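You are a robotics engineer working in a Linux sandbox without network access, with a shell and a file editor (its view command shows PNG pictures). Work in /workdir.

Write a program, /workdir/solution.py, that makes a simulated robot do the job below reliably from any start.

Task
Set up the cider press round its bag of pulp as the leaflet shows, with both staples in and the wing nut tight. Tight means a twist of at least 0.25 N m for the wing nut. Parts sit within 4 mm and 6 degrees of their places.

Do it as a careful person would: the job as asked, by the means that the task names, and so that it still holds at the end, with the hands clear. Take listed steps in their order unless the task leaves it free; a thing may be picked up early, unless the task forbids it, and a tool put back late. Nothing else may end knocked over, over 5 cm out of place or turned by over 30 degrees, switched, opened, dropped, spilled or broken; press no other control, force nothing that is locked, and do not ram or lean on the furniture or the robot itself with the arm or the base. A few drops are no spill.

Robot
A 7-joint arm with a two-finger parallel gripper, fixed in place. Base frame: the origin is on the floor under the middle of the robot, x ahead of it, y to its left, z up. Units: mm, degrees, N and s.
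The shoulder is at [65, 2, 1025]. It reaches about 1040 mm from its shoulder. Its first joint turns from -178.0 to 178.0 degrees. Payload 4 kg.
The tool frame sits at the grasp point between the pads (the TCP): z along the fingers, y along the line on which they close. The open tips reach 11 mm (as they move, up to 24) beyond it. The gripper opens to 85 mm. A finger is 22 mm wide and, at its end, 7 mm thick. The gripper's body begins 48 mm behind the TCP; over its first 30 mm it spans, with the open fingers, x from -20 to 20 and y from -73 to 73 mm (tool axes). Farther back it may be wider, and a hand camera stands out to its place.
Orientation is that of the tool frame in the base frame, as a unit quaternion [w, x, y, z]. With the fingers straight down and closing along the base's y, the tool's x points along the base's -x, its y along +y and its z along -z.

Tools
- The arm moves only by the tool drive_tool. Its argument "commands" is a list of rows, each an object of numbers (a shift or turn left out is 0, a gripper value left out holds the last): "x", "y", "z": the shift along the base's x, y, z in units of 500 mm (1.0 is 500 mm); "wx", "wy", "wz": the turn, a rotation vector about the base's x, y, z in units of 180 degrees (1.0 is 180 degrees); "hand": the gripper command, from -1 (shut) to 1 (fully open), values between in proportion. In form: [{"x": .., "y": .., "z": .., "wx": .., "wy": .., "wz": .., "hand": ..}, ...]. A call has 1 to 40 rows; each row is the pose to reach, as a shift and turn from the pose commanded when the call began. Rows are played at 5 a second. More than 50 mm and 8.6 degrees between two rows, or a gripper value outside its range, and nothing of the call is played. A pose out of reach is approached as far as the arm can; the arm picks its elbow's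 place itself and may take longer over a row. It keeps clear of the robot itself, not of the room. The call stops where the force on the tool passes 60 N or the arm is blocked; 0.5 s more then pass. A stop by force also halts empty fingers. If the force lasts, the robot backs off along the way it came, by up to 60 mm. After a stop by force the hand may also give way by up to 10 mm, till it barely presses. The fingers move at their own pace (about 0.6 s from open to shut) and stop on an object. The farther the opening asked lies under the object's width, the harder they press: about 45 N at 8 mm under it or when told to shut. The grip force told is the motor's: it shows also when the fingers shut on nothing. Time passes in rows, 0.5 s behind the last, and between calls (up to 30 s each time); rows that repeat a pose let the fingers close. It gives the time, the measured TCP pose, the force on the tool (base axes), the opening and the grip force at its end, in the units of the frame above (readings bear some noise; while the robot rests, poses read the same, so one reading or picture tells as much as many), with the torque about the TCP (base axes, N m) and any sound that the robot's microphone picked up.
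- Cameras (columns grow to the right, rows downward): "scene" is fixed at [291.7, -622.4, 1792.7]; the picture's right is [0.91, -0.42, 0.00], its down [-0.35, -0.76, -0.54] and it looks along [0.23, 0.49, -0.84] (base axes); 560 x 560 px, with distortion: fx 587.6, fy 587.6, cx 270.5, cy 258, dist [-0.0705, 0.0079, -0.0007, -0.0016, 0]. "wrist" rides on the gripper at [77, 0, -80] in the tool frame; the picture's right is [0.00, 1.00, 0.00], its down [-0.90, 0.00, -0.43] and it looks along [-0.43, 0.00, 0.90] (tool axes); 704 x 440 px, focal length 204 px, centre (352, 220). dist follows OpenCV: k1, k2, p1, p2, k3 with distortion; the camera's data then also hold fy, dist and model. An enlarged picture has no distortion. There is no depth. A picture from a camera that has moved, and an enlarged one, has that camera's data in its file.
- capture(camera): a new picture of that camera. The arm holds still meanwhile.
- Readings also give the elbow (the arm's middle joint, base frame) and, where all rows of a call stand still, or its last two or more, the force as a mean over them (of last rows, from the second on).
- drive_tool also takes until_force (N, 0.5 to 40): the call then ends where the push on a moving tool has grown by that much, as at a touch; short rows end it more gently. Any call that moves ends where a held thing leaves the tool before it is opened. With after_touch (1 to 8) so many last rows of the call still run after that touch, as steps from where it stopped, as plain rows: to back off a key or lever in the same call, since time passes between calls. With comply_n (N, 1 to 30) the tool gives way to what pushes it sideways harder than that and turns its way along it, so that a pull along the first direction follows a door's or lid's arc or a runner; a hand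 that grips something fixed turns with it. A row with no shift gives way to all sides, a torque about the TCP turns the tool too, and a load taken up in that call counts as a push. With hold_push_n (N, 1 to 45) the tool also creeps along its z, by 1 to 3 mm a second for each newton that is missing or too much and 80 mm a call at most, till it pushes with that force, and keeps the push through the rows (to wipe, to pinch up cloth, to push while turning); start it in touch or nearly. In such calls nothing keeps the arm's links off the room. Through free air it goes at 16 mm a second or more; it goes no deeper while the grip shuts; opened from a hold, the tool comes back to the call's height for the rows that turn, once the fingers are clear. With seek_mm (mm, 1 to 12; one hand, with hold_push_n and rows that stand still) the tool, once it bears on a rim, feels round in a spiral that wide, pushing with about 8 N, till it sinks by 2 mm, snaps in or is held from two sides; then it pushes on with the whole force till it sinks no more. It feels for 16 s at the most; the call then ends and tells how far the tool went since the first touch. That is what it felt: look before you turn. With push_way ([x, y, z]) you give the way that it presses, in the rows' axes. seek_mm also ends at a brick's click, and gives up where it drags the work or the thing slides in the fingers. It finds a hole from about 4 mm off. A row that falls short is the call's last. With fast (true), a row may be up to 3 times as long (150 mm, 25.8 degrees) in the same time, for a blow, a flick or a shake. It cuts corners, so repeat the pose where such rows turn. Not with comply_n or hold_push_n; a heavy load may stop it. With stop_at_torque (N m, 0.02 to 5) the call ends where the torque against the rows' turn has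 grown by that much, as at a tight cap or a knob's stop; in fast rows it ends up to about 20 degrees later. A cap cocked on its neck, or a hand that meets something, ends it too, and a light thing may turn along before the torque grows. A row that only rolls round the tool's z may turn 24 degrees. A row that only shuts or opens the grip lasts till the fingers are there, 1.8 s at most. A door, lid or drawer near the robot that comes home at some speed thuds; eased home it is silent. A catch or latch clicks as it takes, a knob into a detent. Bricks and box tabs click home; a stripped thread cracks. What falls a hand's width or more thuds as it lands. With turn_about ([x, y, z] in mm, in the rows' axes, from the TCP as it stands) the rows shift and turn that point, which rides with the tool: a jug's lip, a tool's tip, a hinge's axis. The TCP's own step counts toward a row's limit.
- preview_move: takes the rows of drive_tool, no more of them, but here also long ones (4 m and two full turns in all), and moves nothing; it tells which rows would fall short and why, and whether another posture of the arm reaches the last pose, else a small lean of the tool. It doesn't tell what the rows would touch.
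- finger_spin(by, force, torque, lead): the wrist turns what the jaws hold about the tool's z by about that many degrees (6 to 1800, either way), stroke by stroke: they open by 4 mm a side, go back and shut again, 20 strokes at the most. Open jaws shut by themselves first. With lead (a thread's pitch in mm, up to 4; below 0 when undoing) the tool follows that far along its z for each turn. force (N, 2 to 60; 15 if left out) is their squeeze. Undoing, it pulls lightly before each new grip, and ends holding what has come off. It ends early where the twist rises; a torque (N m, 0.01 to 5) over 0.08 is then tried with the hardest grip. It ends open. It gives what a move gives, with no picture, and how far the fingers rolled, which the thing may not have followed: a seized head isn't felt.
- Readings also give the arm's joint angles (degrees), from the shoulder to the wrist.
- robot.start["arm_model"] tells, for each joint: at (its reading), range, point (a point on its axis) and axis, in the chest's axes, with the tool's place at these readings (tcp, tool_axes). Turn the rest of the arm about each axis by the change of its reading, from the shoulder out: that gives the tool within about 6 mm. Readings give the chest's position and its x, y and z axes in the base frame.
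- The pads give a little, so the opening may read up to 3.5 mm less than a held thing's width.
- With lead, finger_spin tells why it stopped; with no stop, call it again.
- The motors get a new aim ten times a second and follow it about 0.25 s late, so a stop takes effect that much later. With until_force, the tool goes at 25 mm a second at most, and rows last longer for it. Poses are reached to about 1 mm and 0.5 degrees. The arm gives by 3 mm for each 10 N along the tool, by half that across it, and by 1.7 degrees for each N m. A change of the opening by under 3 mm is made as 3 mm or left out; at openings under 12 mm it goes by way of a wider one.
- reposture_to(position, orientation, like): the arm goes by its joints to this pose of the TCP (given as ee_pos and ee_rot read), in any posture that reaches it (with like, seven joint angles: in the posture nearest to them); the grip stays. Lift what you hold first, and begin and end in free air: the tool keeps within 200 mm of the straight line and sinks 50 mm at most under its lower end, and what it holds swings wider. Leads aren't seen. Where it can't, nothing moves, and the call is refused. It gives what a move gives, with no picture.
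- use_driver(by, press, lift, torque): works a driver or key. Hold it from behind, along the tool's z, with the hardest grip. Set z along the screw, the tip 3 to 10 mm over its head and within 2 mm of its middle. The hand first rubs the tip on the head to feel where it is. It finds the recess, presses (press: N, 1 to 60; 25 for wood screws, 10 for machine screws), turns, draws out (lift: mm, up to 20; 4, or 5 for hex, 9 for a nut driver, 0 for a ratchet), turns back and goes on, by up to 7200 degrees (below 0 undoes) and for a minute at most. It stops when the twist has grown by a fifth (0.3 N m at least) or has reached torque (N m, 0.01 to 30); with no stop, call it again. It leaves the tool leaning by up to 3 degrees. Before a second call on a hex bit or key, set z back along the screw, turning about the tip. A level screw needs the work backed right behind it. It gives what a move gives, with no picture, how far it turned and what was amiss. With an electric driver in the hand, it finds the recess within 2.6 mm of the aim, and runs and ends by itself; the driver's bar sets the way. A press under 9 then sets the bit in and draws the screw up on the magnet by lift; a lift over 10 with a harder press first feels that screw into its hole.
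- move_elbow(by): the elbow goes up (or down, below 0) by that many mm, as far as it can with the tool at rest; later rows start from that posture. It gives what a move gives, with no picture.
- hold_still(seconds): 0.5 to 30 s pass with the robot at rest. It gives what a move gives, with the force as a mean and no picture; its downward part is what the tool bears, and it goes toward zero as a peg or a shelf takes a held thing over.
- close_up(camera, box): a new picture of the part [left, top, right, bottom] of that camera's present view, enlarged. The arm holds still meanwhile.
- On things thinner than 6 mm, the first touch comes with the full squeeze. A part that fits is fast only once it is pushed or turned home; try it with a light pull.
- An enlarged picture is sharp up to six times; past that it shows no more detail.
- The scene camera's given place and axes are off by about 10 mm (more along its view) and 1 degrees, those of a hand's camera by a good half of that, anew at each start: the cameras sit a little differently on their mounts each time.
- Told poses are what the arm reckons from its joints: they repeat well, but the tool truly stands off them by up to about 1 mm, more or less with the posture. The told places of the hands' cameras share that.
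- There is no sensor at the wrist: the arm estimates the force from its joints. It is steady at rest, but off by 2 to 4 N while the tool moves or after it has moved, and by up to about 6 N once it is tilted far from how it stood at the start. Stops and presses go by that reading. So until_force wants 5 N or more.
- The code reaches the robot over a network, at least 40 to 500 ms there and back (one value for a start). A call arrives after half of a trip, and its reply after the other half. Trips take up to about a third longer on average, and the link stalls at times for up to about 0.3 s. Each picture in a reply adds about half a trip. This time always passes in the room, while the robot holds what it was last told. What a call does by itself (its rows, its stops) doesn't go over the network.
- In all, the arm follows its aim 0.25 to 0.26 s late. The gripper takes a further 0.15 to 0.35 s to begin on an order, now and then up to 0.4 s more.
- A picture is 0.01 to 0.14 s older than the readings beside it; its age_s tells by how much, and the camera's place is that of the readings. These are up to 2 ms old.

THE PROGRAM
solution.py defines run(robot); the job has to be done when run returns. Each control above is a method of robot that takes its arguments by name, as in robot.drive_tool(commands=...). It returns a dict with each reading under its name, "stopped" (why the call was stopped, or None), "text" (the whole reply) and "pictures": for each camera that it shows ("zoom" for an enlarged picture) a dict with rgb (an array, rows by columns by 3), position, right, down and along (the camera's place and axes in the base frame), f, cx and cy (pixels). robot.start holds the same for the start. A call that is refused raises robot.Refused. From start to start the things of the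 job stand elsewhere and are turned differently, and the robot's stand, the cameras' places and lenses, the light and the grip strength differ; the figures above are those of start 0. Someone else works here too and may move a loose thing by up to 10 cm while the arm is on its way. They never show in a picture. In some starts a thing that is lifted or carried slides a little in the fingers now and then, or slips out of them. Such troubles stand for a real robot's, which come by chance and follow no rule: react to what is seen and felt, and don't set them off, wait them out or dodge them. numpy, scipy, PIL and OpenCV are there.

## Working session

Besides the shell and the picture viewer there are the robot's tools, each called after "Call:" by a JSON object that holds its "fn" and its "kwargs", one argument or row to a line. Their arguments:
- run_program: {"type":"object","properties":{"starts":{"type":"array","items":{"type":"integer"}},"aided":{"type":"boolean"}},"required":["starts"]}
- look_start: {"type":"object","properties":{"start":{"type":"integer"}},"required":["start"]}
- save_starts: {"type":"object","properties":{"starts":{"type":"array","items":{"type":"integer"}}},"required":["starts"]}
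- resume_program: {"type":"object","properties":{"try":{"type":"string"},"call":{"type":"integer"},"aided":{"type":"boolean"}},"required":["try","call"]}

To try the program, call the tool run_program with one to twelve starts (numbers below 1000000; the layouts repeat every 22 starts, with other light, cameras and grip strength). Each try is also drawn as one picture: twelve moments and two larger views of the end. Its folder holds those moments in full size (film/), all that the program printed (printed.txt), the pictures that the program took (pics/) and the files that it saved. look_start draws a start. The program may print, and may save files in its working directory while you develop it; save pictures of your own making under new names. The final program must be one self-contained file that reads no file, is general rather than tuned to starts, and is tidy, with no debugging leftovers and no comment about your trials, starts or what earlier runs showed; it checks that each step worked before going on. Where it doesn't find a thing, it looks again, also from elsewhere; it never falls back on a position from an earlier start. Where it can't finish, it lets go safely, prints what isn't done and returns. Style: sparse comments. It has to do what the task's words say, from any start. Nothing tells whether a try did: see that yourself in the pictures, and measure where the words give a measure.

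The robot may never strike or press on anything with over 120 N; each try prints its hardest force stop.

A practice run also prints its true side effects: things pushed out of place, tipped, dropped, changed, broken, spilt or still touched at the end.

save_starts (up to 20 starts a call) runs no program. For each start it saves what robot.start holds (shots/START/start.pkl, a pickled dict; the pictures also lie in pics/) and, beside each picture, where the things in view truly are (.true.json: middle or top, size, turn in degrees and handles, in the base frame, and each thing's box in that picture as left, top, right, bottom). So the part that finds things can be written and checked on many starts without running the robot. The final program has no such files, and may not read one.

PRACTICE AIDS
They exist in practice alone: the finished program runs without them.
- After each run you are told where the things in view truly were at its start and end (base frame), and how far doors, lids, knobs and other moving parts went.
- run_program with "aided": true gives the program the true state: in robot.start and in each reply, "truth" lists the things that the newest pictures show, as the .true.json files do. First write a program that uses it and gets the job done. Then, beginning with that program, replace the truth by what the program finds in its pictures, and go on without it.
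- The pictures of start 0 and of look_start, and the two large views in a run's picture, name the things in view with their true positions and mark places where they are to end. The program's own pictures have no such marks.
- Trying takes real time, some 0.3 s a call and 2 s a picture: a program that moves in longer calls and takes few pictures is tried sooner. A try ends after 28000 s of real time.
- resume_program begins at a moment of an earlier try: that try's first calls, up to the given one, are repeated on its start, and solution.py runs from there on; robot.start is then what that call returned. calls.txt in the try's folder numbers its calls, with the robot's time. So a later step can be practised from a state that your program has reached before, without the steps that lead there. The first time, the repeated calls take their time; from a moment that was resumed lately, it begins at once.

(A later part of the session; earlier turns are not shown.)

```bash
cd /workdir; cat src/a_geo.py src/b_parts.py
```

```text
"""Sets up the cider press: basket halves, staples, half lids, blocks, pressure plate, wing nut."""
import functools
import itertools

import cv2
import numpy as np
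from numpy.linalg import inv, norm
from scipy.ndimage import gaussian_filter1d
from scipy.spatial import cKDTree
from scipy.spatial.transform import Rotation

# ---------------------------------------------------------------- geometry (mm, degrees, 4x4 poses)

UP = np.array([0.0, 0.0, 1.0])


def unit(v):
    v = np.asarray(v, float)
    return v / np.maximum(norm(v, axis=-1, keepdims=True), 1e-9)


def wrap(angle, period=360.0):
    return (angle + period / 2) % period - period / 2


def rotation(vector):
    return cv2.Rodrigues(np.radians(np.asarray(vector, float)))[0]


def rotvec(R):
    return Rotation.from_matrix(R[:3, :3]).as_rotvec(degrees=True)


def frame(R, p):
    T = np.eye(4)
    T[:3, :3], T[:3, 3] = R, p
    return T


def pose(x=0.0, y=0.0, z=0.0, yaw=0.0):
    return frame(rotation([0, 0, yaw]), [x, y, z])


def apply(T, points):
    return np.asarray(points, float) @ T[:3, :3].T + T[:3, 3]


def shifted(T, shift):
    return frame(T[:3, :3], T[:3, 3] + shift)


def turned(T, vector, about=None):
    about = T[:3, 3] if about is None else about
    R = rotation(vector)
    return frame(R @ T[:3, :3], about + R @ (T[:3, 3] - about))


def yaw_of(T):
    return np.degrees(np.arctan2(T[1, 0], T[0, 0]))


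def angle_between(a, b):
    return np.degrees(np.arccos(np.clip(unit(a) @ unit(b), -1, 1)))


def prism(outline, z0, z1, top=None):
    ends = (outline, z0), (outline if top is None else top, z1)
    return np.array([np.c_[o, np.full(len(o), z)] for o, z in ends], float)


def box(x0, x1, y0, y1, z0, z1):
    return prism([(x0, y0), (x1, y0), (x1, y1), (x0, y1)], z0, z1)


def arc(r, angles, x=0.0, y=0.0):
    return np.c_[x + r * np.cos(np.radians(angles)), y + r * np.sin(np.radians(angles))]


def drum(r, z0, z1, x=0.0, y=0.0, n=32, top=None):
    angles = np.arange(n) * 360 / n
    return prism(arc(r, angles, x, y), z0, z1, arc(top or r, angles, x, y))


def band(r0, r1, z0, z1, angles):
    inner, outer = arc(r0, angles), arc(r1, angles)
    return [prism([inner[k], outer[k], outer[k + 1], inner[k + 1]], z0, z1) for k in range(len(angles) - 1)]


def round_about(solids, *yaws):
    return [apply(pose(yaw=yaw), s) for yaw in yaws for s in solids]


def face_normals(solid):
    """Outward normals of a prism's sides, then of its two ends, and a point on each."""
    middle = solid.mean((0, 1))
    ahead = np.roll(solid, -1, axis=1)
    sides = np.cross(ahead[0] - solid[0], solid[1] - solid[0])
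    normals = unit(np.vstack([sides, np.cross(solid - middle, ahead - middle).sum(1)]))
    at = np.vstack([solid[0], solid[:, 0]])
    return normals * np.sign(((at - middle) * normals).sum(1))[:, None], at


def surface_points(solids, step):
    points = []
    for s in solids:
        loop = np.hstack([np.linspace(s[:, k - 1], s[:, k], int(norm(s[0, k] - s[0, k - 1]) / step) + 1,
                                      endpoint=False).swapaxes(0, 1) for k in range(s.shape[1])])
        points.append(np.linspace(loop[0], loop[1], int(norm(loop[1, 0] - loop[0, 0]) / step) + 2).reshape(-1, 3))
        for end in loop:
            rings = int(norm(end - end.mean(0), axis=1).min() / step) + 1
            points.append(np.linspace(end.mean(0), end, rings, endpoint=False).reshape(-1, 3))
    points = np.vstack(points)
    return points[np.unique(np.round(points / (0.5 * step)), axis=0, return_index=True)[1]]


class Shape:
    """A union of convex prisms with points along its edges; marks are rims drawn on a face."""

    def __init__(self, solids, marks=(), step=3.0):
        self.solids = solids
        faces = [face_normals(s) for s in solids]
        self.planes = np.vstack([np.c_[n, -(n * at).sum(1)] for n, at in faces]).astype(np.float32)
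        ends = np.cumsum([0] + [len(n) for n, _ in faces])
        self.faces = [slice(a, b) for a, b in zip(ends, ends[1:])]
        self.corners = np.vstack([s.reshape(-1, 3) for s in solids])
        self.middle = (self.corners.min(0) + self.corners.max(0)) / 2
        self.radius = norm(self.corners - self.middle, axis=1).max()
        self.marks, self.step = marks, step

    def skin(self):
        return surface_points(self.solids, 6.0)

    def edges(self):
        """Rows of point, direction and the normals of the two faces; and which rows are marks."""
        rows, marked = [], []
        for k, s in enumerate([*self.solids, *self.marks]):
            normals, n, mark = face_normals(s)[0], s.shape[1], k >= len(self.solids)
            for i in range(n):
                lines = [(s[1, i], s[1, (i + 1) % n], n + 1), (s[0, i], s[0, (i + 1) % n], n),
                         (s[0, i], s[1, i], (i - 1) % n)]
                for a, b, other in lines[:1 if mark else 3]:
                    count = max(1, round(norm(b - a) / self.step))
                    rows += [(a + (b - a) * (j + 0.5) / count, unit(b - a), normals[i], normals[other])
                             for j in range(count)]
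                    marked += [mark] * count
        rows, marked = np.array(rows), np.array(marked)
        point, _, one, two = rows.swapaxes(0, 1)
        flush = np.zeros(len(rows), bool)
        for f, g in ((one, two), (two, one)):
            beyond = point + 0.6 * unit(g - f * (f * g).sum(1, keepdims=True))
            flush |= (self.distance(beyond - 0.25 * f) < 0) & (self.distance(beyond + 0.25 * f) > 0)
        keep = marked | ~(flush & ((one * two).sum(1) < 0.85)) & (self.distance(point) > -0.2)
        return rows[keep], marked[keep]

    def distance(self, points):
        """A lower bound of each point's distance from the shape, negative inside."""
        d = self.planes[:, :3] @ points.astype(np.float32).T + self.planes[:, 3:]
        return np.min([d[faces].max(0) for faces in self.faces], axis=0)

    def field(self):
        """The distances on a coarse grid round the shape, and its first corner."""
        low, high = self.corners.min(0) - 90, self.corners.max(0) + 90
        grid = np.stack(np.meshgrid(*(np.arange(a, b, 8) for a, b in zip(low, high)), indexing='ij'), -1)
        return np.array([self.distance(sheet.reshape(-1, 3)) for sheet in grid]).reshape(grid.shape[:3]), low

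    def least_distance(self, points, limit):
        field, low = self.field
        cells = np.clip(((points - low) / 8 + 0.5).astype(int), 0, np.array(field.shape) - 1)
        rough = field[tuple(cells.T)]
        near = rough < min(limit + 7, rough.min() + 14)
        return min(limit, float(self.distance(points[near]).min())) if near.any() else limit

    def hides(self, points, eye, grow=-0.3):
        a = self.planes[:, :3] @ points.astype(np.float32).T + (self.planes[:, 3:] - np.float32(grow))
        b = (self.planes[:, :3] @ eye + self.planes[:, 3] - grow).astype(np.float32)[:, None]
        t = a / np.where(a == b, 1e-6, a - b)
        enter, leave = np.where(b < a, t, 0), np.where(b < a, 1, np.where(a > 0, -1, np.where(b > 0, t, 1)))
        return np.any([enter[faces].max(0, initial=0) < leave[faces].min(0, initial=1) for faces in self.faces], axis=0)

    def visible_edges(self, eye):
        rows, marked = self.edges
        point, _, one, two = rows.swapaxes(0, 1)
        front1, front2 = (((eye - point) * n).sum(1) > 0 for n in (one, two))
        crease = front1 & ((one * two).sum(1) < 0.85)
        rows = rows[np.where(marked, front2, (front1 ^ front2) | crease)]
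        return rows[~self.hides(rows[:, 0], eye)]


# ---------------------------------------------------------------- the parts, the press and the hand

TABLE = 740.0
TRAY_FLOOR, BASKET_TOP, BAG_TOP, SPINDLE_TOP = 32.0, 134.0, 122.0, 220.0
PITCH = 4.0


def spread(points, count):
    chosen, gaps = [0], np.full(len(points), np.inf)
    while len(chosen) < count:
        gaps = np.minimum(gaps, norm(points - points[chosen[-1]], axis=1))
        chosen.append(int(gaps.argmax()))
    return points[chosen]


class Kind:
    """A sort of thing: its shape, the colours of its solids, its own turn of symmetry, its grips
    (point, closing direction, width, cost) and its places in the frame of the press. It comes down
    aside (along its own x) and is lined up at the entry height over its place."""

    def __init__(self, name, shape, colours, period=360, grips=(), places=(), entry=15, aside=0):
        self.name, self.shape, self.period, self.places = name, shape, period, places
        self.entry, self.aside = entry, aside
        self.grips = [(np.array(at, float), unit(axis), width, cost) for at, axis, width, cost in grips]
        self.spots = {}
        for colour, solids, count in colours:
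            skins = [(surface_points([s], 6.0), s.mean((0, 1))) for s in solids]
            self.spots[colour] = spread(np.vstack([p + 3.5 * unit(middle - p) for p, middle in skins]), count)


def level(angle):
    return np.append(arc(1, angle)[0], 0)


def make_press():
    guide = box(81.5, 90, -8, 8, TRAY_FLOOR, 41)
    guide[1, [0, 3], 0] = 85
    rim = band(104, 108.6, TRAY_FLOOR, 46, np.arange(0, 361, 10))
    spout = box(-134.5, -108.6, -13.8, 13.8, 26.5, 36.5)
    feet = round_about([box(108, 131.5, -13.6, 13.6, 0, 4.7)], 0, 120, 240)
    bag = [drum(62, TRAY_FLOOR, 40, top=64.5), drum(64.5, 40, 72, top=66), drum(66, 72, 108, top=65),
           drum(65, 108, BAG_TOP, top=60.1)]
    solids = [drum(108.6, 26.5, TRAY_FLOOR, n=36), *rim, spout, *feet, *bag,
              drum(7.8, BAG_TOP, 214, n=24), drum(7.8, 214, SPINDLE_TOP, n=24, top=5.3),
              *round_about([drum(7.25, 4.7, 11.1, x=120, n=6)], 0, 120, 240),
              *round_about([guide], 40, 90, 140, 220, 270, 320),
              *round_about([box(68, 86, -1.1, 1.1, TRAY_FLOOR, 40)], 0, 180)]
    return Kind('press', Shape(solids), [('red', rim, 18), ('red', rim + feet + [spout], 30), ('wood', bag[2:], 10)])


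def make_half():
    staves = round_about([box(70.45, 78.95, -9.6, 9.6, 0, 102)], *range(-80, 81, 20))
    hoops = [s for z in (15, 80.3) for s in band(78.95, 81.6, z, z + 13.8, np.linspace(-86, 86, 13))]
    lugs = [box(2.2, 20, side * 78, side * 99, 80.5, 102) for side in (1, -1)]
    fins = [box(2.7, 7, side * 56.4, side * 70.4, 93.8, 102) for side in (1, -1)]
    holes = [drum(3.8, 101.9, 102, 11, side * 90.1, n=12) for side in (1, -1)]
    grips = [(74.7 * level(a) + 99 * UP, level(a), 11, abs(a) / 12) for a in range(-60, 61, 20)]
    return Kind('basket half', Shape(staves + hoops + lugs + fins, holes, step=4.0),
                [('wood', staves, 36), ('dark', lugs, 6)], 360, grips,
                [pose(z=TRAY_FLOOR, yaw=yaw) for yaw in (90, -90)], aside=3)


def make_staple():
    corners = (13, 19, 0), (-13, 19, 90), (-13, 3, 180), (13, 3, 270)
    head = prism(np.vstack([arc(3, a + np.arange(0, 91, 30), x, z) for x, z, a in corners]), -4, 4)[:, :, [0, 2, 1]]
    legs = [drum(3, -29.6, 0.5, x, n=12) for x in (11, -11)]
    return Kind('staple', Shape([head, *legs], step=1.5), [], 180, [((0, 0, 12), (0, 1, 0), 8, 0)],
                [pose(x, 0, BASKET_TOP, 90) for x in (-90, 90)], entry=38)


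def make_lid():
    board = prism(arc(67.6, np.linspace(-82, 82, 17)), 0, 16)
    grips = [((48, 0, 27), level(a), 15, 0) for a in range(0, 180, 15)]
    return Kind('half lid', Shape([board, drum(7.5, 16, 34, x=47.8, n=16)]), [('wood', [board], 24)], 360, grips,
                [pose(0, side * 0.6, BAG_TOP, side * 90) for side in (1, -1)], entry=20, aside=8)


def make_notched():
    solids = [box(-56, 56, -12, 12, 0, 20)] + [box(a, b, -12, 12, 20, 26) for a, b in ((-56, -37), (-11, 11), (37, 56))]
    grips = [((x, 0, 14), (0, 1, 0), 24, abs(x) / 30) for x in (-44, -30, -24, 0, 24, 30, 44)]
    return Kind('notched block', Shape(solids), [('wood', solids[:1], 20)], 180, grips,
                [pose(x, 0, BAG_TOP + 16, 90) for x in (28, -28)])


def make_plain():
    solids = [box(-52, 52, -12, 12, 0, 24)]
    grips = [((x, 0, 17), (0, 1, 0), 24, abs(x) / 30) for x in (-42, -33, -24, 0, 24, 33, 42)]
    return Kind('plain block', Shape(solids), [('green', solids, 20)], 180, grips,
                [pose(0, y, BAG_TOP + 36) for y in (24, -24)])


def make_plate():
    solids = [drum(34, 0, 6), drum(16.8, 6, 22)]
    grips = [((0, 0, 16), level(a), 34, 0) for a in range(0, 180, 15)]
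    return Kind('pressure plate', Shape(solids, [drum(8.8, 21.9, 22)], step=2.0), [('dark', solids[:1], 20)], 0, grips,
                [pose(z=BAG_TOP + 60)], entry=50)


def make_nut():
    wing = prism([(15, 8), (48.3, 20), (48.3, 30), (40, 36), (15, 22.6)], -4, 4)[:, :, [0, 2, 1]]
    solids = [drum(16, 0, 23.7), *round_about([wing], 0, 180)]
    grips = [((0, 0, 14), level(90 + a), 32, (a / 14) ** 2) for a in (0, 20, -20, 35, -35, 55, -55)]
    return Kind('wing nut', Shape(solids, [drum(8.2, 23.6, 23.7)], step=2.0), [('red', solids, 20)], 180, grips,
                [pose(z=BAG_TOP + 82)], entry=28)


def make_holder():
    block = box(-23.8, 23.8, -12, 12, 0, 36)
    return Kind('staple holder', Shape([block], step=2.0), [('brown', [box(-23.8, 23.8, -12, 12, 0, 24)], 16)], 180)


def make_leaflet():
    sheet, foot = (apply(turned(np.eye(4), [0, 30, 0]), box(0, 1, -214, 214, 1, top)) for top in (305, 40))
    return Kind('leaflet', Shape([sheet], step=6.0), [('white', [foot], 50)])


PRESS, HOLDER, LEAFLET = make_press(), make_holder(), make_leaflet()
HALF, STAPLE, LID, NOTCHED = make_half(), make_staple(), make_lid(), make_notched()
PLAIN, PLATE, NUT = make_plain(), make_plate(), make_nut()
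CAMERA = frame(np.array([[0, 1, 0], [-0.9026, 0, -0.4305], [-0.4305, 0, 0.9026]]).T, [77, 0, -80.4])


def fingertip(gap):
    """How far the finger ends reach past the TCP at this opening."""
    return np.sqrt(57.15 ** 2 - (gap / 2 - 5.5) ** 2) - 32.3


@functools.lru_cache(maxsize=None)
def pad_shape(gap):
    y, z = gap / 2 + 0.3, fingertip(gap)
    outline = [(-11, z - 37.5), (11, z - 37.5), (11, z - 4), (10, z - 1.3), (7, z), (-7, z), (-10, z - 1.3), (-11, z - 4)]
    return Shape(round_about([prism(outline, y, y + 6.6)[:, :, [0, 2, 1]]], 0, 180), step=1.5)


@functools.lru_cache(maxsize=None)
def hand_shape(gap, wrist=True):
    def link(outline, half_width):
        return prism(cv2.convexHull(np.float32(outline))[:, 0], -half_width, half_width)[:, :, [2, 0, 1]]

    def pivots(*places):
        return np.vstack([arc(6, np.arange(0, 360, 60), *p) for p in places])

    y, z = gap / 2, fingertip(gap)
    finger = [box(-11, 11, y, y + 7.5, z - 38, z),
              link([(y + 7, z - 5), (y + 14, z - 9), (y + 14, z - 50), (y + 7, z - 50)], 7),
              link(pivots((y + 7.5, z - 44.5), (y + 25.5, z - 51), (62, -87), (30, -84)), 13.5),
              link(pivots((y + 2, z - 55), (13, -77)), 19.5)]
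    palm = [box(-20, 20, -30, 30, -80, -52), drum(39, -145, -72, n=12)]
    behind = [drum(47, -300, -145, n=12), box(55, 100, -22, 22, -118, -72), box(40, 100, -46, 46, -190, -148),
              box(-68, -35, -22, 22, -130, -78)]
    return Shape(round_about(finger, 0, 180) + palm + (behind if wrist else []))


class Thing:
    def __init__(self, kind, T, holder=None):
        self.kind, self.T, self.holder, self.place = kind, T, holder, None

    def bounds(self, margin):
        low, high = self.kind.shape.corners.min(0) - margin, self.kind.shape.corners.max(0) + margin
        return apply(self.T, list(itertools.product(*zip(low, high))))

    @property
    def middle(self):
        return apply(self.T, self.kind.shape.middle)
```

```bash
cd /workdir; cat src/c_see.py
```

```text
# ---------------------------------------------------------------- seeing

# How a fit may move a thing (three shifts, three turns): the spans it searches, then the spreads it allows.
ON_TABLE = (8, 8, 0, 0, 0, 7), (10, 10, 0.05, 0.02, 0.02, 10)
UNCALIBRATED = (7, 7, 14, 0, 0, 0), (10, 10, 10, 0.7, 0.7, 10)
IN_HAND = (5, 0, 5, 0, 8, 0), (4, 0.6, 4, 2, 8, 2)
END_ON = (0, 0, 4, 0, 0, 0), (0.15, 0.4, 3, 0.5, 0.3, 0.5)
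ON_PRESS = (4, 4, 0, 0, 0, 5), (4, 4, 2, 2, 2, 5)
FOUND = 0.42


def ramp(x, zero, one):
    return np.clip((x - zero) / (one - zero), 0, 1)


class View:
    """One picture of the hand camera; mount is where the camera truly sits against its told place."""

    def __init__(self, picture, gap, mount):
        self.rgb = picture['rgb']
        self.size = np.array(self.rgb.shape[1::-1])
        self.f, self.centre = picture['f'], np.array([picture['cx'], picture['cy']]) - 0.5
        axes = np.array([picture['right'], picture['down'], picture['along']]).T
        self.told = frame(Rotation.from_matrix(axes).as_matrix(), picture['position'])
        self.tool, self.gap = self.told @ inv(CAMERA), round(gap * 2) / 2
        self.T = self.told @ mount
        self.tone = cv2.GaussianBlur(np.log(self.rgb.astype(np.float32) + 25), (0, 0), 0.8)

    @property
    def eye(self):
        return self.T[:3, 3]

    def project(self, points):
        q = (points - self.eye) @ self.T[:3, :3]
        return self.centre + self.f * q[..., :2] / np.maximum(q[..., 2:], 1)

    def holds(self, uv, margin=3):
        return ((uv > margin) & (uv < self.size - 1 - margin)).all(-1)

    def shows(self, thing, others=None):
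        """Whether some of the thing is in the picture; given others, whether most of it is, unhidden."""
        points = apply(thing.T, thing.kind.shape.corners)
        inside = self.holds(self.project(points))
        return inside.mean() > 0.25 if others is None else (inside & ~self.blocked(points, others)).mean() > 0.7

    def blocked(self, points, things):
        hidden = np.zeros(len(points), bool)
        for shape, T in [(hand_shape(self.gap, False), self.tool)] + [(t.kind.shape, t.T) for t in things]:
            rays, reach = points - self.eye, apply(T, shape.middle) - self.eye
            nearest = rays * np.clip(rays @ reach / (rays * rays).sum(1), 0, 1)[:, None]
            near = ~hidden & (norm(nearest - reach, axis=1) < shape.radius)
            if near.any():
                hidden[near] = shape.hides(apply(inv(T), points[near]), apply(inv(T), self.eye), 0.5)
        return hidden

    def open_area(self, things):
        """Mask of the pixels that neither the fingers nor these things cover."""
        mask = np.ones(self.size[::-1], np.uint8)
        for shape, T in [(hand_shape(self.gap, False), self.tool)] + [(t.kind.shape, t.T) for t in things]:
            for solid in shape.solids:
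                uv = np.clip(self.project(apply(T, solid.reshape(-1, 3))), -20000, 20000)
                cv2.fillConvexPoly(mask, cv2.convexHull(uv.round().astype(np.int32)), 0)
        return cv2.erode(mask, np.ones((5, 5), np.uint8))

    def colours(self):
        """How much each pixel looks like each material, judged against the grey of the table."""
        log = np.log(cv2.GaussianBlur(self.rgb.astype(np.float32), (0, 0), 0.7) + 10)
        a, b, light = log[..., 0] - log[..., 1], log[..., 1] - log[..., 2], log.mean(2)
        grey = (self.open_area([]) > 0) & (abs(a) < 0.3) & (b > -0.2) & (b < 0.35) & (light > 3.9)
        for _ in range(2):
            ref = [np.median(c[grey]) if grey.any() else 0 for c in (a, b, light)]
            grey &= (abs(a - ref[0]) < 0.07) & (abs(b - ref[1]) < 0.1)
        a, b, light = a - ref[0], b - ref[1], light - ref[2]
        plain = ramp(abs(a), 0.18, 0.1) * ramp(abs(b), 0.22, 0.14)
        return {'red': ramp(a - 0.5 * np.maximum(b, 0), 0.34, 0.5),
                'wood': ramp(a + 0.1 * (self.rgb[..., 0] > 235), 0.0, 0.08) * ramp(b, 0.1, 0.2) * ramp(a - b, 0.3, 0.18),
                'green': ramp(a, -0.08, -0.18),
                'dark': ramp(light, -0.3, -0.55) * plain,
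                'brown': ramp(a, 0.08, 0.16) * ramp(a, 0.52, 0.42) * ramp(light, -0.1, -0.3) * ramp(b - a, 0.06, -0.02),
                'white': ramp(light, 0.1, 0.25) * plain}

    def slopes(self, uv, across, steps):
        """The picture's contrast at these steps (px) across a line through each point."""
        steps = np.r_[steps[0] - 1, steps, steps[-1] + 1]
        strip = 0
        for side in (-1.5, 0, 1.5):
            xy = (uv + side * across[:, ::-1] * [1, -1])[:, None] + steps[None, :, None] * across[:, None]
            strip = strip + cv2.remap(self.tone, xy.astype(np.float32), None, cv2.INTER_LINEAR,
                                      borderMode=cv2.BORDER_REPLICATE) / 3
        return norm(strip[:, 2:] - strip[:, :-2], axis=2)


class Match:
    """The edges of a shape at a pose, each paired with the best edge within reach (mm) in a view."""

    def __init__(self, shape, T, view, reach, others=None):
        rows = shape.visible_edges(apply(inv(T), view.eye))
        points, along = apply(T, rows[:, 0]), rows[:, 1] @ T[:3, :3].T
        keep = view.holds(view.project(points))
        if others is not None:
            keep[keep] = ~view.blocked(points[keep], others)
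        rays = unit(points - view.eye)
        keep &= norm(np.cross(rays, along), axis=1) > 0.3
        self.points, self.count = points[keep], int(keep.sum())
        self.way = unit(np.cross(rays[keep], along[keep]))
        self.miss = self.weight = self.met = np.zeros(0)
        if not self.count:
            return
        uv = view.project(self.points)
        line = view.project(self.points + 0.2 * along[keep]) - uv
        across = unit(line[:, ::-1] * [1, -1])
        self.scale = ((view.project(self.points + 0.2 * self.way) - uv) * across).sum(1) / 0.2
        pixels = max(2.0, reach * np.median(abs(self.scale)))
        steps = np.arange(-int(pixels) - 1, int(pixels) + 2)
        slope = view.slopes(uv, across, steps)
        self.peaks = slope[:, 1:-1] * (slope[:, 1:-1] >= slope[:, :-2]) * (slope[:, 1:-1] >= slope[:, 2:])
        best = (np.sqrt(self.peaks) * np.exp(-0.7 * (steps[1:-1] / pixels) ** 2)).argmax(1)
        before, at, after = (slope[np.arange(self.count), best + k] for k in range(3))
        offset = steps[1:-1][best] + np.clip(0.5 * (before - after) / np.minimum(before - 2 * at + after, -1e-6), -0.5, 0.5)
        strength = self.peaks[np.arange(self.count), best]
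        self.miss = offset / self.scale
        self.met = (strength > 0.05) & ((abs(offset) < 1.0) | (abs(self.miss) < 0.6))
        self.weight = (ramp(strength, 0.02, 0.15) / (1 + (offset / max(0.7, 0.35 * pixels)) ** 2) ** 2
                       * min(1, 150 / self.count) / (0.3 ** 2 + (0.5 / self.scale) ** 2))

    def jacobian(self, about, axes):
        return np.c_[self.way @ axes, np.radians(np.cross(self.points - about, self.way) @ axes)]


def nudged(T, step, about, axes):
    return shifted(turned(T, axes @ step[3:], about), axes @ step[:3])


def sweep(thing, views, others, spans, axes):
    """Of a grid of shifts and turns within these spans, takes the one that lays most edges on edges."""
    grid = np.array(list(itertools.product(*[np.linspace(-s, s, 15) if s else [0] for s in spans])))
    reach = norm(spans[:3]) + np.radians(norm(spans[3:])) * thing.kind.shape.radius
    score = -1e-3 * norm(grid, axis=1)
    for m in (Match(thing.kind.shape, thing.T, view, reach, others) for view in views):
        if m.count:
            some = np.arange(0, m.count, m.count // 250 + 1)
            blur = max(0.7, max(spans[:3]) / 12 * np.median(abs(m.scale)))
            proof = gaussian_filter1d(np.sqrt(ramp(m.peaks, 0.03, 0.3)), blur, axis=1)
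            offsets = (m.jacobian(thing.middle, axes) * m.scale[:, None])[some] @ grid.T + proof.shape[1] / 2
            score = score + blur * proof[some[:, None], np.clip(offsets.astype(int), 0, proof.shape[1] - 1)].sum(0)
    thing.T = nudged(thing.T, grid[score.argmax()], thing.middle, axes)


def fit(thing, views, others=(), freedom=ON_TABLE, axes=np.eye(3)):
    """Moves the thing until its edges lie on those in the views; returns the share that does."""
    spans, sigma = np.array(freedom, float)
    if not thing.kind.period:
        spans[3:] *= abs(thing.T[:3, 2] @ axes) < 0.9
    views = [v for v in views if v.shows(thing)]
    if spans.any():
        sweep(thing, views, others, spans, axes)
    stiffness, total = 1 / np.square(sigma), np.zeros(6)
    for reach in (2.5, 2, 1.5, 1):
        H, g = np.diag(stiffness), -stiffness * total
        for view in views:
            m = Match(thing.kind.shape, thing.T, view, reach, others)
            J = m.jacobian(thing.middle, axes)
            H, g = H + J.T @ (J * m.weight[:, None]), g + J.T @ (m.weight * m.miss)
        step = np.linalg.solve(H, g)
        thing.T, total = nudged(thing.T, step, thing.middle, axes), total + step
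    return agreement(thing, views, others)


def drift(things, view, others):
    """How far these things, taken as one, appear shifted from where they are known to be."""
    shift = np.zeros(3)
    for reach in (2, 1.5, 1):
        H, g = np.eye(3), -shift
        for thing in things:
            m = Match(thing.kind.shape, shifted(thing.T, shift), view, reach, [t for t in others if t is not thing])
            H, g = H + m.way.T @ (m.way * m.weight[:, None]), g + m.way.T @ (m.weight * m.miss)
        shift = shift + np.linalg.solve(H, g)
    return shift


def agreement(thing, views, others=()):
    met = np.concatenate([[]] + [Match(thing.kind.shape, thing.T, v, 1.0, others).met for v in views])
    return met.sum() / (len(met) + 10)


def colour_share(thing, views, others=()):
    colour, spots = next(iter(thing.kind.spots.items()))
    points, seen = apply(thing.T, spots), []
    for view in views:
        uv = view.project(points)
        uv = uv[view.holds(uv) & ~view.blocked(points, others)].round().astype(int)
        seen += list(view.colours[colour][uv[:, 1], uv[:, 0]])
    return sum(seen) / (len(seen) + 1)


def confirm(thing, views, others):
    """Scores a thing near its known pose by edges and colour, and refines that pose if it is there."""
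    seen = Thing(thing.kind, thing.T)
    score = fit(seen, views, others) * np.sqrt(colour_share(seen, views, others))
    if score > FOUND:
        thing.T = seen.T
    return score


def fit_held(thing, view):
    """Fits a thing in the fingers, searching wider and wider for as long as it fits poorly."""
    axes = view.tool[:3, :3]
    if thing.kind is STAPLE:
        return fit(thing, [view], (), END_ON, axes)
    start, best = thing.T, (fit(thing, [view], (), IN_HAND, axes), thing.T)
    for spans in ((14, 0, 14, 0, 24, 0), (0, 5, 0, 20, 0, 20), (8, 0, 8, 0, 50, 0), (0, 0, 0, 12, 12, 55)):
        for T in (start, best[1]) if best[0] < 0.62 else ():
            thing.T = T
            fit(thing, [view], (), (spans, (4, 2, 4, 5, 8, 5)), axes)
            best = max(best, (fit(thing, [view], (), IN_HAND, axes), thing.T), key=lambda b: b[0])
    score, thing.T = best
    return score


def face_press(press, view):
    """Turns the press to where its feet and spout are seen; returns the share of its edges that fit."""
    spots = np.vstack([[[x, y, 28] for x in (-117, -123, -129) for y in (-9, -3, 3, 9)],
                       *round_about([[[x, y, 4] for x in (114, 121, 128) for y in (-10, 10)]], 0, 120, 240)])
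    yaws = np.arange(0, 360, 2)
    uv = view.project(np.array([apply(press.T @ pose(yaw=yaw), spots) for yaw in yaws]))
    red = cv2.remap(view.colours['red'], uv.astype(np.float32), None, cv2.INTER_LINEAR).mean(1)
    options = []
    for _ in range(3):
        option = Thing(PRESS, press.T @ pose(yaw=yaws[red.argmax()]))
        options.append((fit(option, [view], (), UNCALIBRATED), red.max(), option.T))
        red[abs(wrap(yaws - yaws[red.argmax()])) < 15] = 0
    score, _, press.T = max(options, key=lambda o: o[0] + 0.2 * o[1])
    return score


def calibrate(press, views, mount, reaches, seen={}):
    """Fits the press and the camera's mount together, from the press and the pads in several views.
    Edges are paired at the press's pose, or at the one that seen holds for a view, in its camera's frame."""
    stiffness = 1 / np.square([20, 20, 10, 0.02, 0.02, 10] + [20, 20, 20, 3, 3, 3])
    for reach in reaches:
        H, g = np.diag(stiffness), np.zeros(12)
        for view in views:
            own = view.T @ seen[view] if view in seen else press.T
            rim = Match(PRESS.shape, own, view, 1.5 if seen else reach, ())
            rim.miss = rim.miss + ((rim.points - apply(press.T @ inv(own), rim.points)) * rim.way).sum(1)
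            pads = Match(pad_shape(view.gap), view.tool, view, reach / 2)
            for m, fixed, share in ((rim, 1, view in seen or not seen), (pads, 0, 0.1)):
                J = np.c_[fixed * m.jacobian(press.T[:3, 3], np.eye(3)), -m.jacobian(view.eye, view.T[:3, :3])]
                H, g = H + share * J.T @ (J * m.weight[:, None]), g + share * J.T @ (m.weight * m.miss)
        step = np.linalg.solve(H, g)
        press.T = nudged(press.T, step[:6], press.T[:3, 3], np.eye(3))
        mount = mount @ frame(rotation(step[9:]), step[6:9])
        for view in views:
            view.T = view.told @ mount
    return mount


class Search:
    """Finds things on a level patch (its frame and x, y limits) by colour, then by their edges."""
    CELL, PAD = 3.0, 95

    def __init__(self, views, patch, limits, known):
        self.views, self.patch, self.known = views, patch, list(known)
        margin = self.CELL * self.PAD
        self.xs, self.ys = (np.arange(a - margin, b + margin, self.CELL) for a, b in (limits[:2], limits[2:]))
        self.cover([])

    def cover(self, things):
        self.known += things
        self.open, self.layers = [v.open_area(self.known).astype(np.float32) for v in self.views], {}

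    def layer(self, colour, height):
        """How well the views agree that this colour is at each cell of this level."""
        if (colour, height) not in self.layers:
            cells = apply(self.patch, np.stack(np.meshgrid(self.xs, self.ys, [height], indexing='ij'), -1)[:, :, 0])
            seen, value = [], []
            for view, area in zip(self.views, self.open):
                uv = view.project(cells).astype(np.float32)
                seen.append(cv2.remap(area, uv, None, cv2.INTER_NEAREST))
                value.append(cv2.remap(view.colours[colour], uv, None, cv2.INTER_LINEAR))
            seen, value = np.array(seen), np.array(value)
            mean = (seen * value).sum(0) / np.maximum(seen.sum(0), 1)
            least = (value + 1 - seen).min(0)
            layer = np.where(seen.any(0), (mean + np.minimum(least, mean)) / 2, 0.25)
            self.layers[colour, height] = cv2.GaussianBlur(layer, (0, 0), 0.8)
        return self.layers[colour, height]

    def guesses(self, kind, rest, count):
        skin = apply(rest, kind.shape.skin)
        low, high = skin.min(0) - 12, skin.max(0) + 12
        grid = np.mgrid[low[0]:high[0]:2, low[1]:high[1]:2].reshape(2, -1).T
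        away, nearest = cKDTree(skin[:, :2]).query(grid, 12)
        ring = np.c_[grid, skin[nearest, 2].mean(1)][abs(away[:, 0] - 6) < 1]
        ring = spread(ring[ring[:, 2] < 80], 32)
        groups = [(colour, apply(rest, spots), 0.3 if k else 1.0) for k, (colour, spots) in enumerate(kind.spots.items())]
        total = sum(weight for _, _, weight in groups)
        groups.append((groups[0][0], ring, -0.6))
        upright = np.allclose(rest[:3, :3], np.eye(3))
        period = kind.period if upright else 360
        step = min(10, 450 / kind.shape.radius)
        yaws = np.arange(-50, 50, step) if kind is LEAFLET else np.arange(0, max(period, 1), step)
        nx, ny = len(self.xs) - 2 * self.PAD, len(self.ys) - 2 * self.PAD
        scores = np.zeros((len(yaws), nx, ny), np.float32)
        for score, yaw in zip(scores, yaws):
            for colour, spots, weight in groups:
                for x, y, z in apply(pose(yaw=yaw), spots):
                    i, j = self.PAD + round(x / self.CELL), self.PAD + round(y / self.CELL)
                    score += weight / total / len(spots) * self.layer(colour, 6 * round(z / 6))[i:i + nx, j:j + ny]
        for _ in range(count):
            k, i, j = np.unravel_index(scores.argmax(), scores.shape)
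            if scores[k, i, j] < 0.2:
                return
            yield self.patch @ pose(self.xs[self.PAD + i], self.ys[self.PAD + j], 0, yaws[k]) @ rest
            near = abs(wrap(yaws - yaws[k], max(period, 1))) < 3.1 * step
            scores[near, max(i - 4, 0):i + 5, max(j - 4, 0):j + 5] = 0

    def best(self, kind, rest=np.eye(4), tries=5, freedom=ON_TABLE):
        found = [(0.0, None)]
        for T in self.guesses(kind, rest, tries):
            thing = Thing(kind, T)
            edges = fit(thing, self.views, self.known, freedom)
            if gap_between(thing.kind.shape.skin, thing.T, self.known) > -4:
                found.append((edges * np.sqrt(colour_share(thing, self.views, self.known)), thing))
                if found[-1][0] > 0.66:
                    break
        return max(found, key=lambda f: f[0])


def gap_between(points, T, things, limit=30.0):
    """The least distance from points given in the frame T to these things, up to the limit."""
    points = apply(T, points)
    low, high = points.min(0), points.max(0)
    for thing in things:
        if norm(np.clip(thing.middle, low, high) - thing.middle) < thing.kind.shape.radius + limit:
            limit = thing.kind.shape.least_distance(apply(inv(thing.T), points), limit)
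    return limit
```

```bash
cd /workdir; cat src/d_arm.py; cat dev/hook.py dev/build.py dev/v.sh
```

```text
# ---------------------------------------------------------------- the arm

DOWN = np.diag([1.0, -1.0, -1.0])


class Trouble(Exception):
    """A step did not work."""


class Arm:
    """Moves in polar terms round the shoulder: azimuth, radius, height, two leans and the wrist's twist."""

    def __init__(self, robot):
        self.robot = robot
        start = robot.start
        chest = frame(np.array(start['chest axes']).T, start['chest position'])
        joints = apply(chest, [*start['arm_model']['point'], start['arm_model']['tcp']])
        self.shoulder = np.append(joints[0, :2], joints[1, 2])
        self.upper, self.fore, self.hand = norm(joints[[3, 5, 7]] - joints[[1, 3, 5]], axis=1)
        self.reach = self.upper + self.fore - 7
        self.bias = np.zeros(3)
        self.note(start)

    def note(self, reply):
        self.T = frame(Rotation.from_quat(np.roll(reply['ee_rot'], -1)).as_matrix(), reply['ee_pos'] + self.bias)
        self.gap, self.joints = reply['finger_gap'], np.array(reply['joint angles'])
        self.force, self.torque = np.array(reply['contact_force']), np.array(reply['torque'])
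        self.stopped = reply['stopped']
        return self.stopped

    def bearing(self, point):
        x, y = point[:2] - self.shoulder[:2]
        return np.degrees(np.arctan2(y, x)), np.hypot(x, y)

    def polar(self, T):
        azimuth, radius = self.bearing(T[:3, 3])
        R = rotation([0, 0, -azimuth]) @ T[:3, :3]
        lean = unit(np.cross(-UP, R[:, 2])) * angle_between(-UP, R[:, 2])
        return np.array([azimuth, radius, T[2, 3], lean[0], lean[1], yaw_of(rotation(-lean) @ R)])

    def from_polar(self, azimuth, radius, z, sideways=0.0, inward=0.0, twist=0.0):
        R = rotation([sideways, inward, 0]) @ rotation([0, 0, twist]) @ DOWN
        return pose(*self.shoulder[:2], 0, azimuth) @ frame(R, [radius, 0, z])

    def wrist(self, T):
        return T[:3, 3] - self.hand * T[:3, 2]

    def posture(self, T, most_twist=165):
        """Joint angles for this pose with the elbow straight up, or None where it is out of range."""
        azimuth, radius = self.bearing(self.wrist(T))
        height = self.wrist(T)[2] - self.shoulder[2]
        span = np.hypot(radius, height)
        if not 265 < span < self.reach:
            return None
        bend = np.arccos((span ** 2 - self.upper ** 2 - self.fore ** 2) / (2 * self.upper * self.fore))
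        lift = np.arctan2(radius, height) - np.arcsin(self.fore * np.sin(bend) / span)
        bend, lift = np.degrees([bend, lift])
        M = rotation([0, -lift - bend, 0]) @ rotation([0, 0, -azimuth]) @ T[:3, :3] @ np.diag([-1, -1, 1])
        roll = wrap(-np.degrees(np.arctan2(M[1, 2], M[0, 2])), 180) if M[2, 2] < 0.999 else 0.0
        M = rotation([0, 0, roll]) @ M
        pitch, twist = np.degrees([np.arctan2(M[0, 2], M[2, 2]), np.arctan2(-M[1, 0], M[1, 1])])
        if abs(pitch) < 112 and abs(twist) <= most_twist:
            return [azimuth, lift, 0.0, bend, roll, pitch, twist]

    def forearm(self, T):
        azimuth, lift = self.posture(T)[:2]
        elbow = self.shoulder + self.upper * rotation([0, 0, azimuth]) @ rotation([0, lift, 0]) @ UP
        return np.linspace(elbow, self.wrist(T), 24)

    def pulled_in(self, T, limit=np.inf):
        """The nearest pose toward the shoulder that is in reach and within this radius."""
        azimuth, radius = self.bearing(T[:3, 3])
        for step in np.arange(max(0, radius - limit), 400, 4):
            if self.posture(shifted(T, -step * level(azimuth)), 180):
                return shifted(T, -step * level(azimuth))
        return T

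    def viewpoint(self, centre, distance, sideways=0.0, inward=0.0, twist=0.0):
        """A pose from which the hand camera sees this point clear of the fingers."""
        R = self.from_polar(self.bearing(centre)[0], 0, 0, sideways, inward, twist)[:3, :3]
        return self.pulled_in(frame(R, centre - R @ (CAMERA[:3, 3] + distance * unit([-0.1, 0, 1]))))

    def leg(self, A, B, step, turn):
        """Poses from A to B, eased at both ends: straight if the way is short, else round the shoulder."""
        a, b = self.polar(A), self.polar(B)
        shift, spin = B[:3, 3] - A[:3, 3], rotvec(B @ inv(A))
        straight = norm(shift[:2]) < 120 and abs(b[5] - a[5]) < 90

        def at(s):
            return shifted(turned(A, s * spin), s * shift) if straight else self.from_polar(*(a + s * (b - a)))

        rate = max(max(norm(at(s + 0.02)[:3, 3] - at(s)[:3, 3]) / step, norm(rotvec(at(s + 0.02) @ inv(at(s)))) / turn)
                   for s in (0, 0.49, 0.98)) / 0.02
        count = int(np.ceil(rate)) + (2 if rate > 1 else 0) or 1
        pace = np.minimum(np.minimum(np.arange(count), np.arange(count)[::-1]) + 1, 3)
        return [at(s) for s in np.cumsum(pace) / pace.sum()]

    def play(self, poses, gap=None, **options):
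        base = self.T
        for k in range(0, len(poses), 40):
            rows = [dict(zip(('x', 'y', 'z', 'wx', 'wy', 'wz'),
                             np.r_[(T[:3, 3] - base[:3, 3]) / 500, rotvec(T @ inv(base)) / 180].tolist()))
                    for T in poses[k:k + 40]]
            if gap is not None:
                rows[0]['hand'] = float(np.clip(gap / 42.5 - 1, -1, 1))
            if self.note(self.robot.drive_tool(commands=rows, **options)):
                break
            base = poses[k + len(rows) - 1]
        return self.stopped

    def move(self, *goals, step=42.0, turn=7.8, **options):
        """Drives through the goals; returns why it stopped early, if it did."""
        poses = [self.T]
        for goal in goals:
            poses += self.leg(poses[-1], goal, step, turn)
        return self.play(poses[1:] + poses[-1:], **options)

    def go(self, *goals, **options):
        if self.move(*goals, **options):
            raise Trouble(f'the arm was stopped on its way ({self.stopped})')
        if norm(self.T[:3, 3] - goals[-1][:3, 3]) > 12 or norm(rotvec(self.T @ inv(goals[-1]))) > 4:
            raise Trouble('the arm fell short of its goal')

    def fingers(self, gap):
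        self.play([self.T] * 4, gap)
        return self.gap

    def reposture(self, T):
        orientation = np.roll(Rotation.from_matrix(T[:3, :3]).as_quat(), 1).tolist()
        self.note(self.robot.reposture_to(position=T[:3, 3].tolist(), orientation=orientation,
                                          like=[float(q) for q in self.posture(T)]))

    def look(self, mount, points=None):
        """A view of the hand camera, enlarged to hold these points."""
        if points is None:
            picture = self.robot.capture(camera='wrist')['pictures']['wrist']
        else:
            native = self.robot.start['pictures']['wrist']
            size = np.array(native['rgb'].shape[1::-1])
            q = apply(inv(self.T @ CAMERA @ mount), points)
            uv = np.clip([native['cx'], native['cy']] + native['f'] * q[:, :2] / np.maximum(q[:, 2:], 1), 0, size)
            half = size / 2 * np.clip(((uv.max(0) - uv.min(0)) / size).max(), 0.17, 0.99)
            middle = np.clip((uv.max(0) + uv.min(0)) / 2, half, size - half)
            corners = np.r_[middle - half, middle + half].round().astype(int).tolist()
            picture = self.robot.close_up(camera='wrist', box=corners)['pictures']['zoom']
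        view = View(picture, self.gap, mount)
        self.bias += 0.3 * (view.tool - self.T)[:3, 3]
        self.T = view.tool
        return view
import pickle as _pk, time as _tm, traceback as _tb, sys as _sys
np.set_printoptions(suppress=True, precision=1, linewidth=200)
_LOG = []; _JOB = []; _TRUTH = []
_KN = {'basket half': HALF, 'locking staple': STAPLE, 'half lid': LID, 'notched block': NOTCHED, 'plain block': PLAIN, 'pressure plate': PLATE, 'wing nut': NUT}
def _who():
    return '/'.join(f.name for f in _tb.extract_stack()[:-2] if f.name in Job.__dict__ and f.name not in ('look', '_w'))[-40:]
def _state():
    j = _JOB[0]
    return [(t.kind.name, t.T.copy()) for t in j.others() if t is not None]
class _Robot:
    def __init__(s, r): s._r = r; s.start = r.start; s.Refused = r.Refused; s.n = 0
    def __getattr__(s, name):
        def call(**kw):
            if _LOG and _LOG[-1][3] is None: _LOG[-1][3] = _state(); _LOG[-1][2] = _JOB[0].mount
            rep = getattr(s._r, name)(**kw); s.n += 1
            if rep.get('pictures'):
                pic = dict(list(rep['pictures'].values())[0])
                _LOG.append([pic, _JOB[0].arm.gap, None, None, f'{s.n} {_who()}', rep.get('truth')])
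                print(f'#{s.n} pic{len(_LOG) - 1} {_who()}')
            else:
                extra = {k: v for k, v in kw.items() if k not in ('commands', 'position', 'orientation', 'like')}
                lines = [l for l in rep['text'].split('\n') if not any(l.startswith(k) for k in ('time', 'ee_', 'contact_f', 'torque', 'finger_gap', 'gripper_f', 'joint a', 'elbow', 'chest', 'truth', 'joints allow', 'stopped in'))]
                print(f"#{s.n} t{rep['time']:.0f} {_who()} n{len(kw.get('commands', []))} {extra or ''} p{np.array(rep['ee_pos'])} F{np.array(rep['contact_force'])} M{rep['torque']} gap {rep['finger_gap']} gf {rep['gripper_force']} q{np.array(rep['joint angles']).round().astype(int)} {(rep['stopped'] or '')[:110]} {' '.join(lines)[:300]}")
            return rep
        return call
_fit0 = fit
def fit(thing, views, others=(), freedom=ON_TABLE, axes=np.eye(3)):
    T0 = thing.T; m0 = thing.middle; q = _fit0(thing, views, others, freedom, axes)
    if _sys._getframe(1).f_code.co_name not in ('best', 'face_press'):
        print(f'   fit {thing.kind.name} {q:.2f} moved {(thing.middle - m0) @ axes} {rotvec(thing.T @ inv(T0)) @ axes} at {thing.middle} yaw {yaw_of(thing.T):.1f} tilt {angle_between(thing.T[:3, 2], UP):.1f}')
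    return q
_drift0 = drift
def drift(*a):
    d = _drift0(*a); print('   drift', d); return d
_plan0 = plan
def plan(arm, thing, *a):
    t = _tm.process_time(); r = _plan0(arm, thing, *a)
    print(f'   plan {thing.kind.name} {thing.middle} cost {r[0]:.2f}', r[1] and (r[1].T[:3, 3], r[1].opening, arm.polar(thing.T @ r[1].T), arm.polar(r[2] @ r[1].T)), f'{_tm.process_time() - t:.1f}s'); return r
_best0 = Search.best
def _best(s, kind, *a, **k):
    r = _best0(s, kind, *a, **k); print(f'   search {kind.name} {r[0]:.2f}', r[1] and (r[1].middle, round(yaw_of(r[1].T), 1))); return r
Search.best = _best
_init0 = Job.__init__
def _init(s, robot):
    _JOB[:] = [s]; _init0(s, robot)
Job.__init__ = _init
_tinit = Trouble.__init__
def _ti(s, *a):
    print('!! TROUBLE', *a); _tinit(s, *a)
Trouble.__init__ = _ti
_run0 = run
def run(robot):
    _LOG.clear(); t = _tm.process_time()
    try:
        _run0(_Robot(robot))
    finally:
        if _LOG and _LOG[-1][3] is None: _LOG[-1][3] = _state(); _LOG[-1][2] = _JOB[0].mount
        _pk.dump(_LOG, open('log.pkl', 'wb'))
        j = _JOB[0]
        print('mount', j.mount[:3, 3], rotvec(j.mount), 'press', j.press and (j.press.T[:3, 3], yaw_of(j.press.T)), 'cpu', round(_tm.process_time() - t))
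        print('.' * 1)
import sys,glob
mods=sorted(glob.glob('/workdir/src/[a-e]_*.py'))
src=''.join(open(m).read() for m in mods)
open('/workdir/dev/sol.py','w').write(src)
if len(sys.argv)>1:
    open('/workdir/solution.py','w').write(src+''.join('\n\n'+open(f).read() for f in sys.argv[1:] if f!='final'))
#!/bin/bash
# v.sh RUN FROM [TO]: short view of a run's prints
f=$(ls -d /workdir/runs/$1*|head -1)/printed.txt
awk -v a=${2:-0} -v b=${3:-99999} '/^#/{n=substr($1,2)+0} n>=a&&n<=b' $f | sed -e 's/fit_part.//' -e 's/np.float64//g' -e 's/array//g' -e "s/until_force/uf/" -e 's/ mean force.*//' -e 's/stopped in row/STOP/' -e 's/the force on the tool changed.*/touch/' -e 's/  */ /g' -e 's/\[ /[/g' | cut -c1-${W:-210}
```

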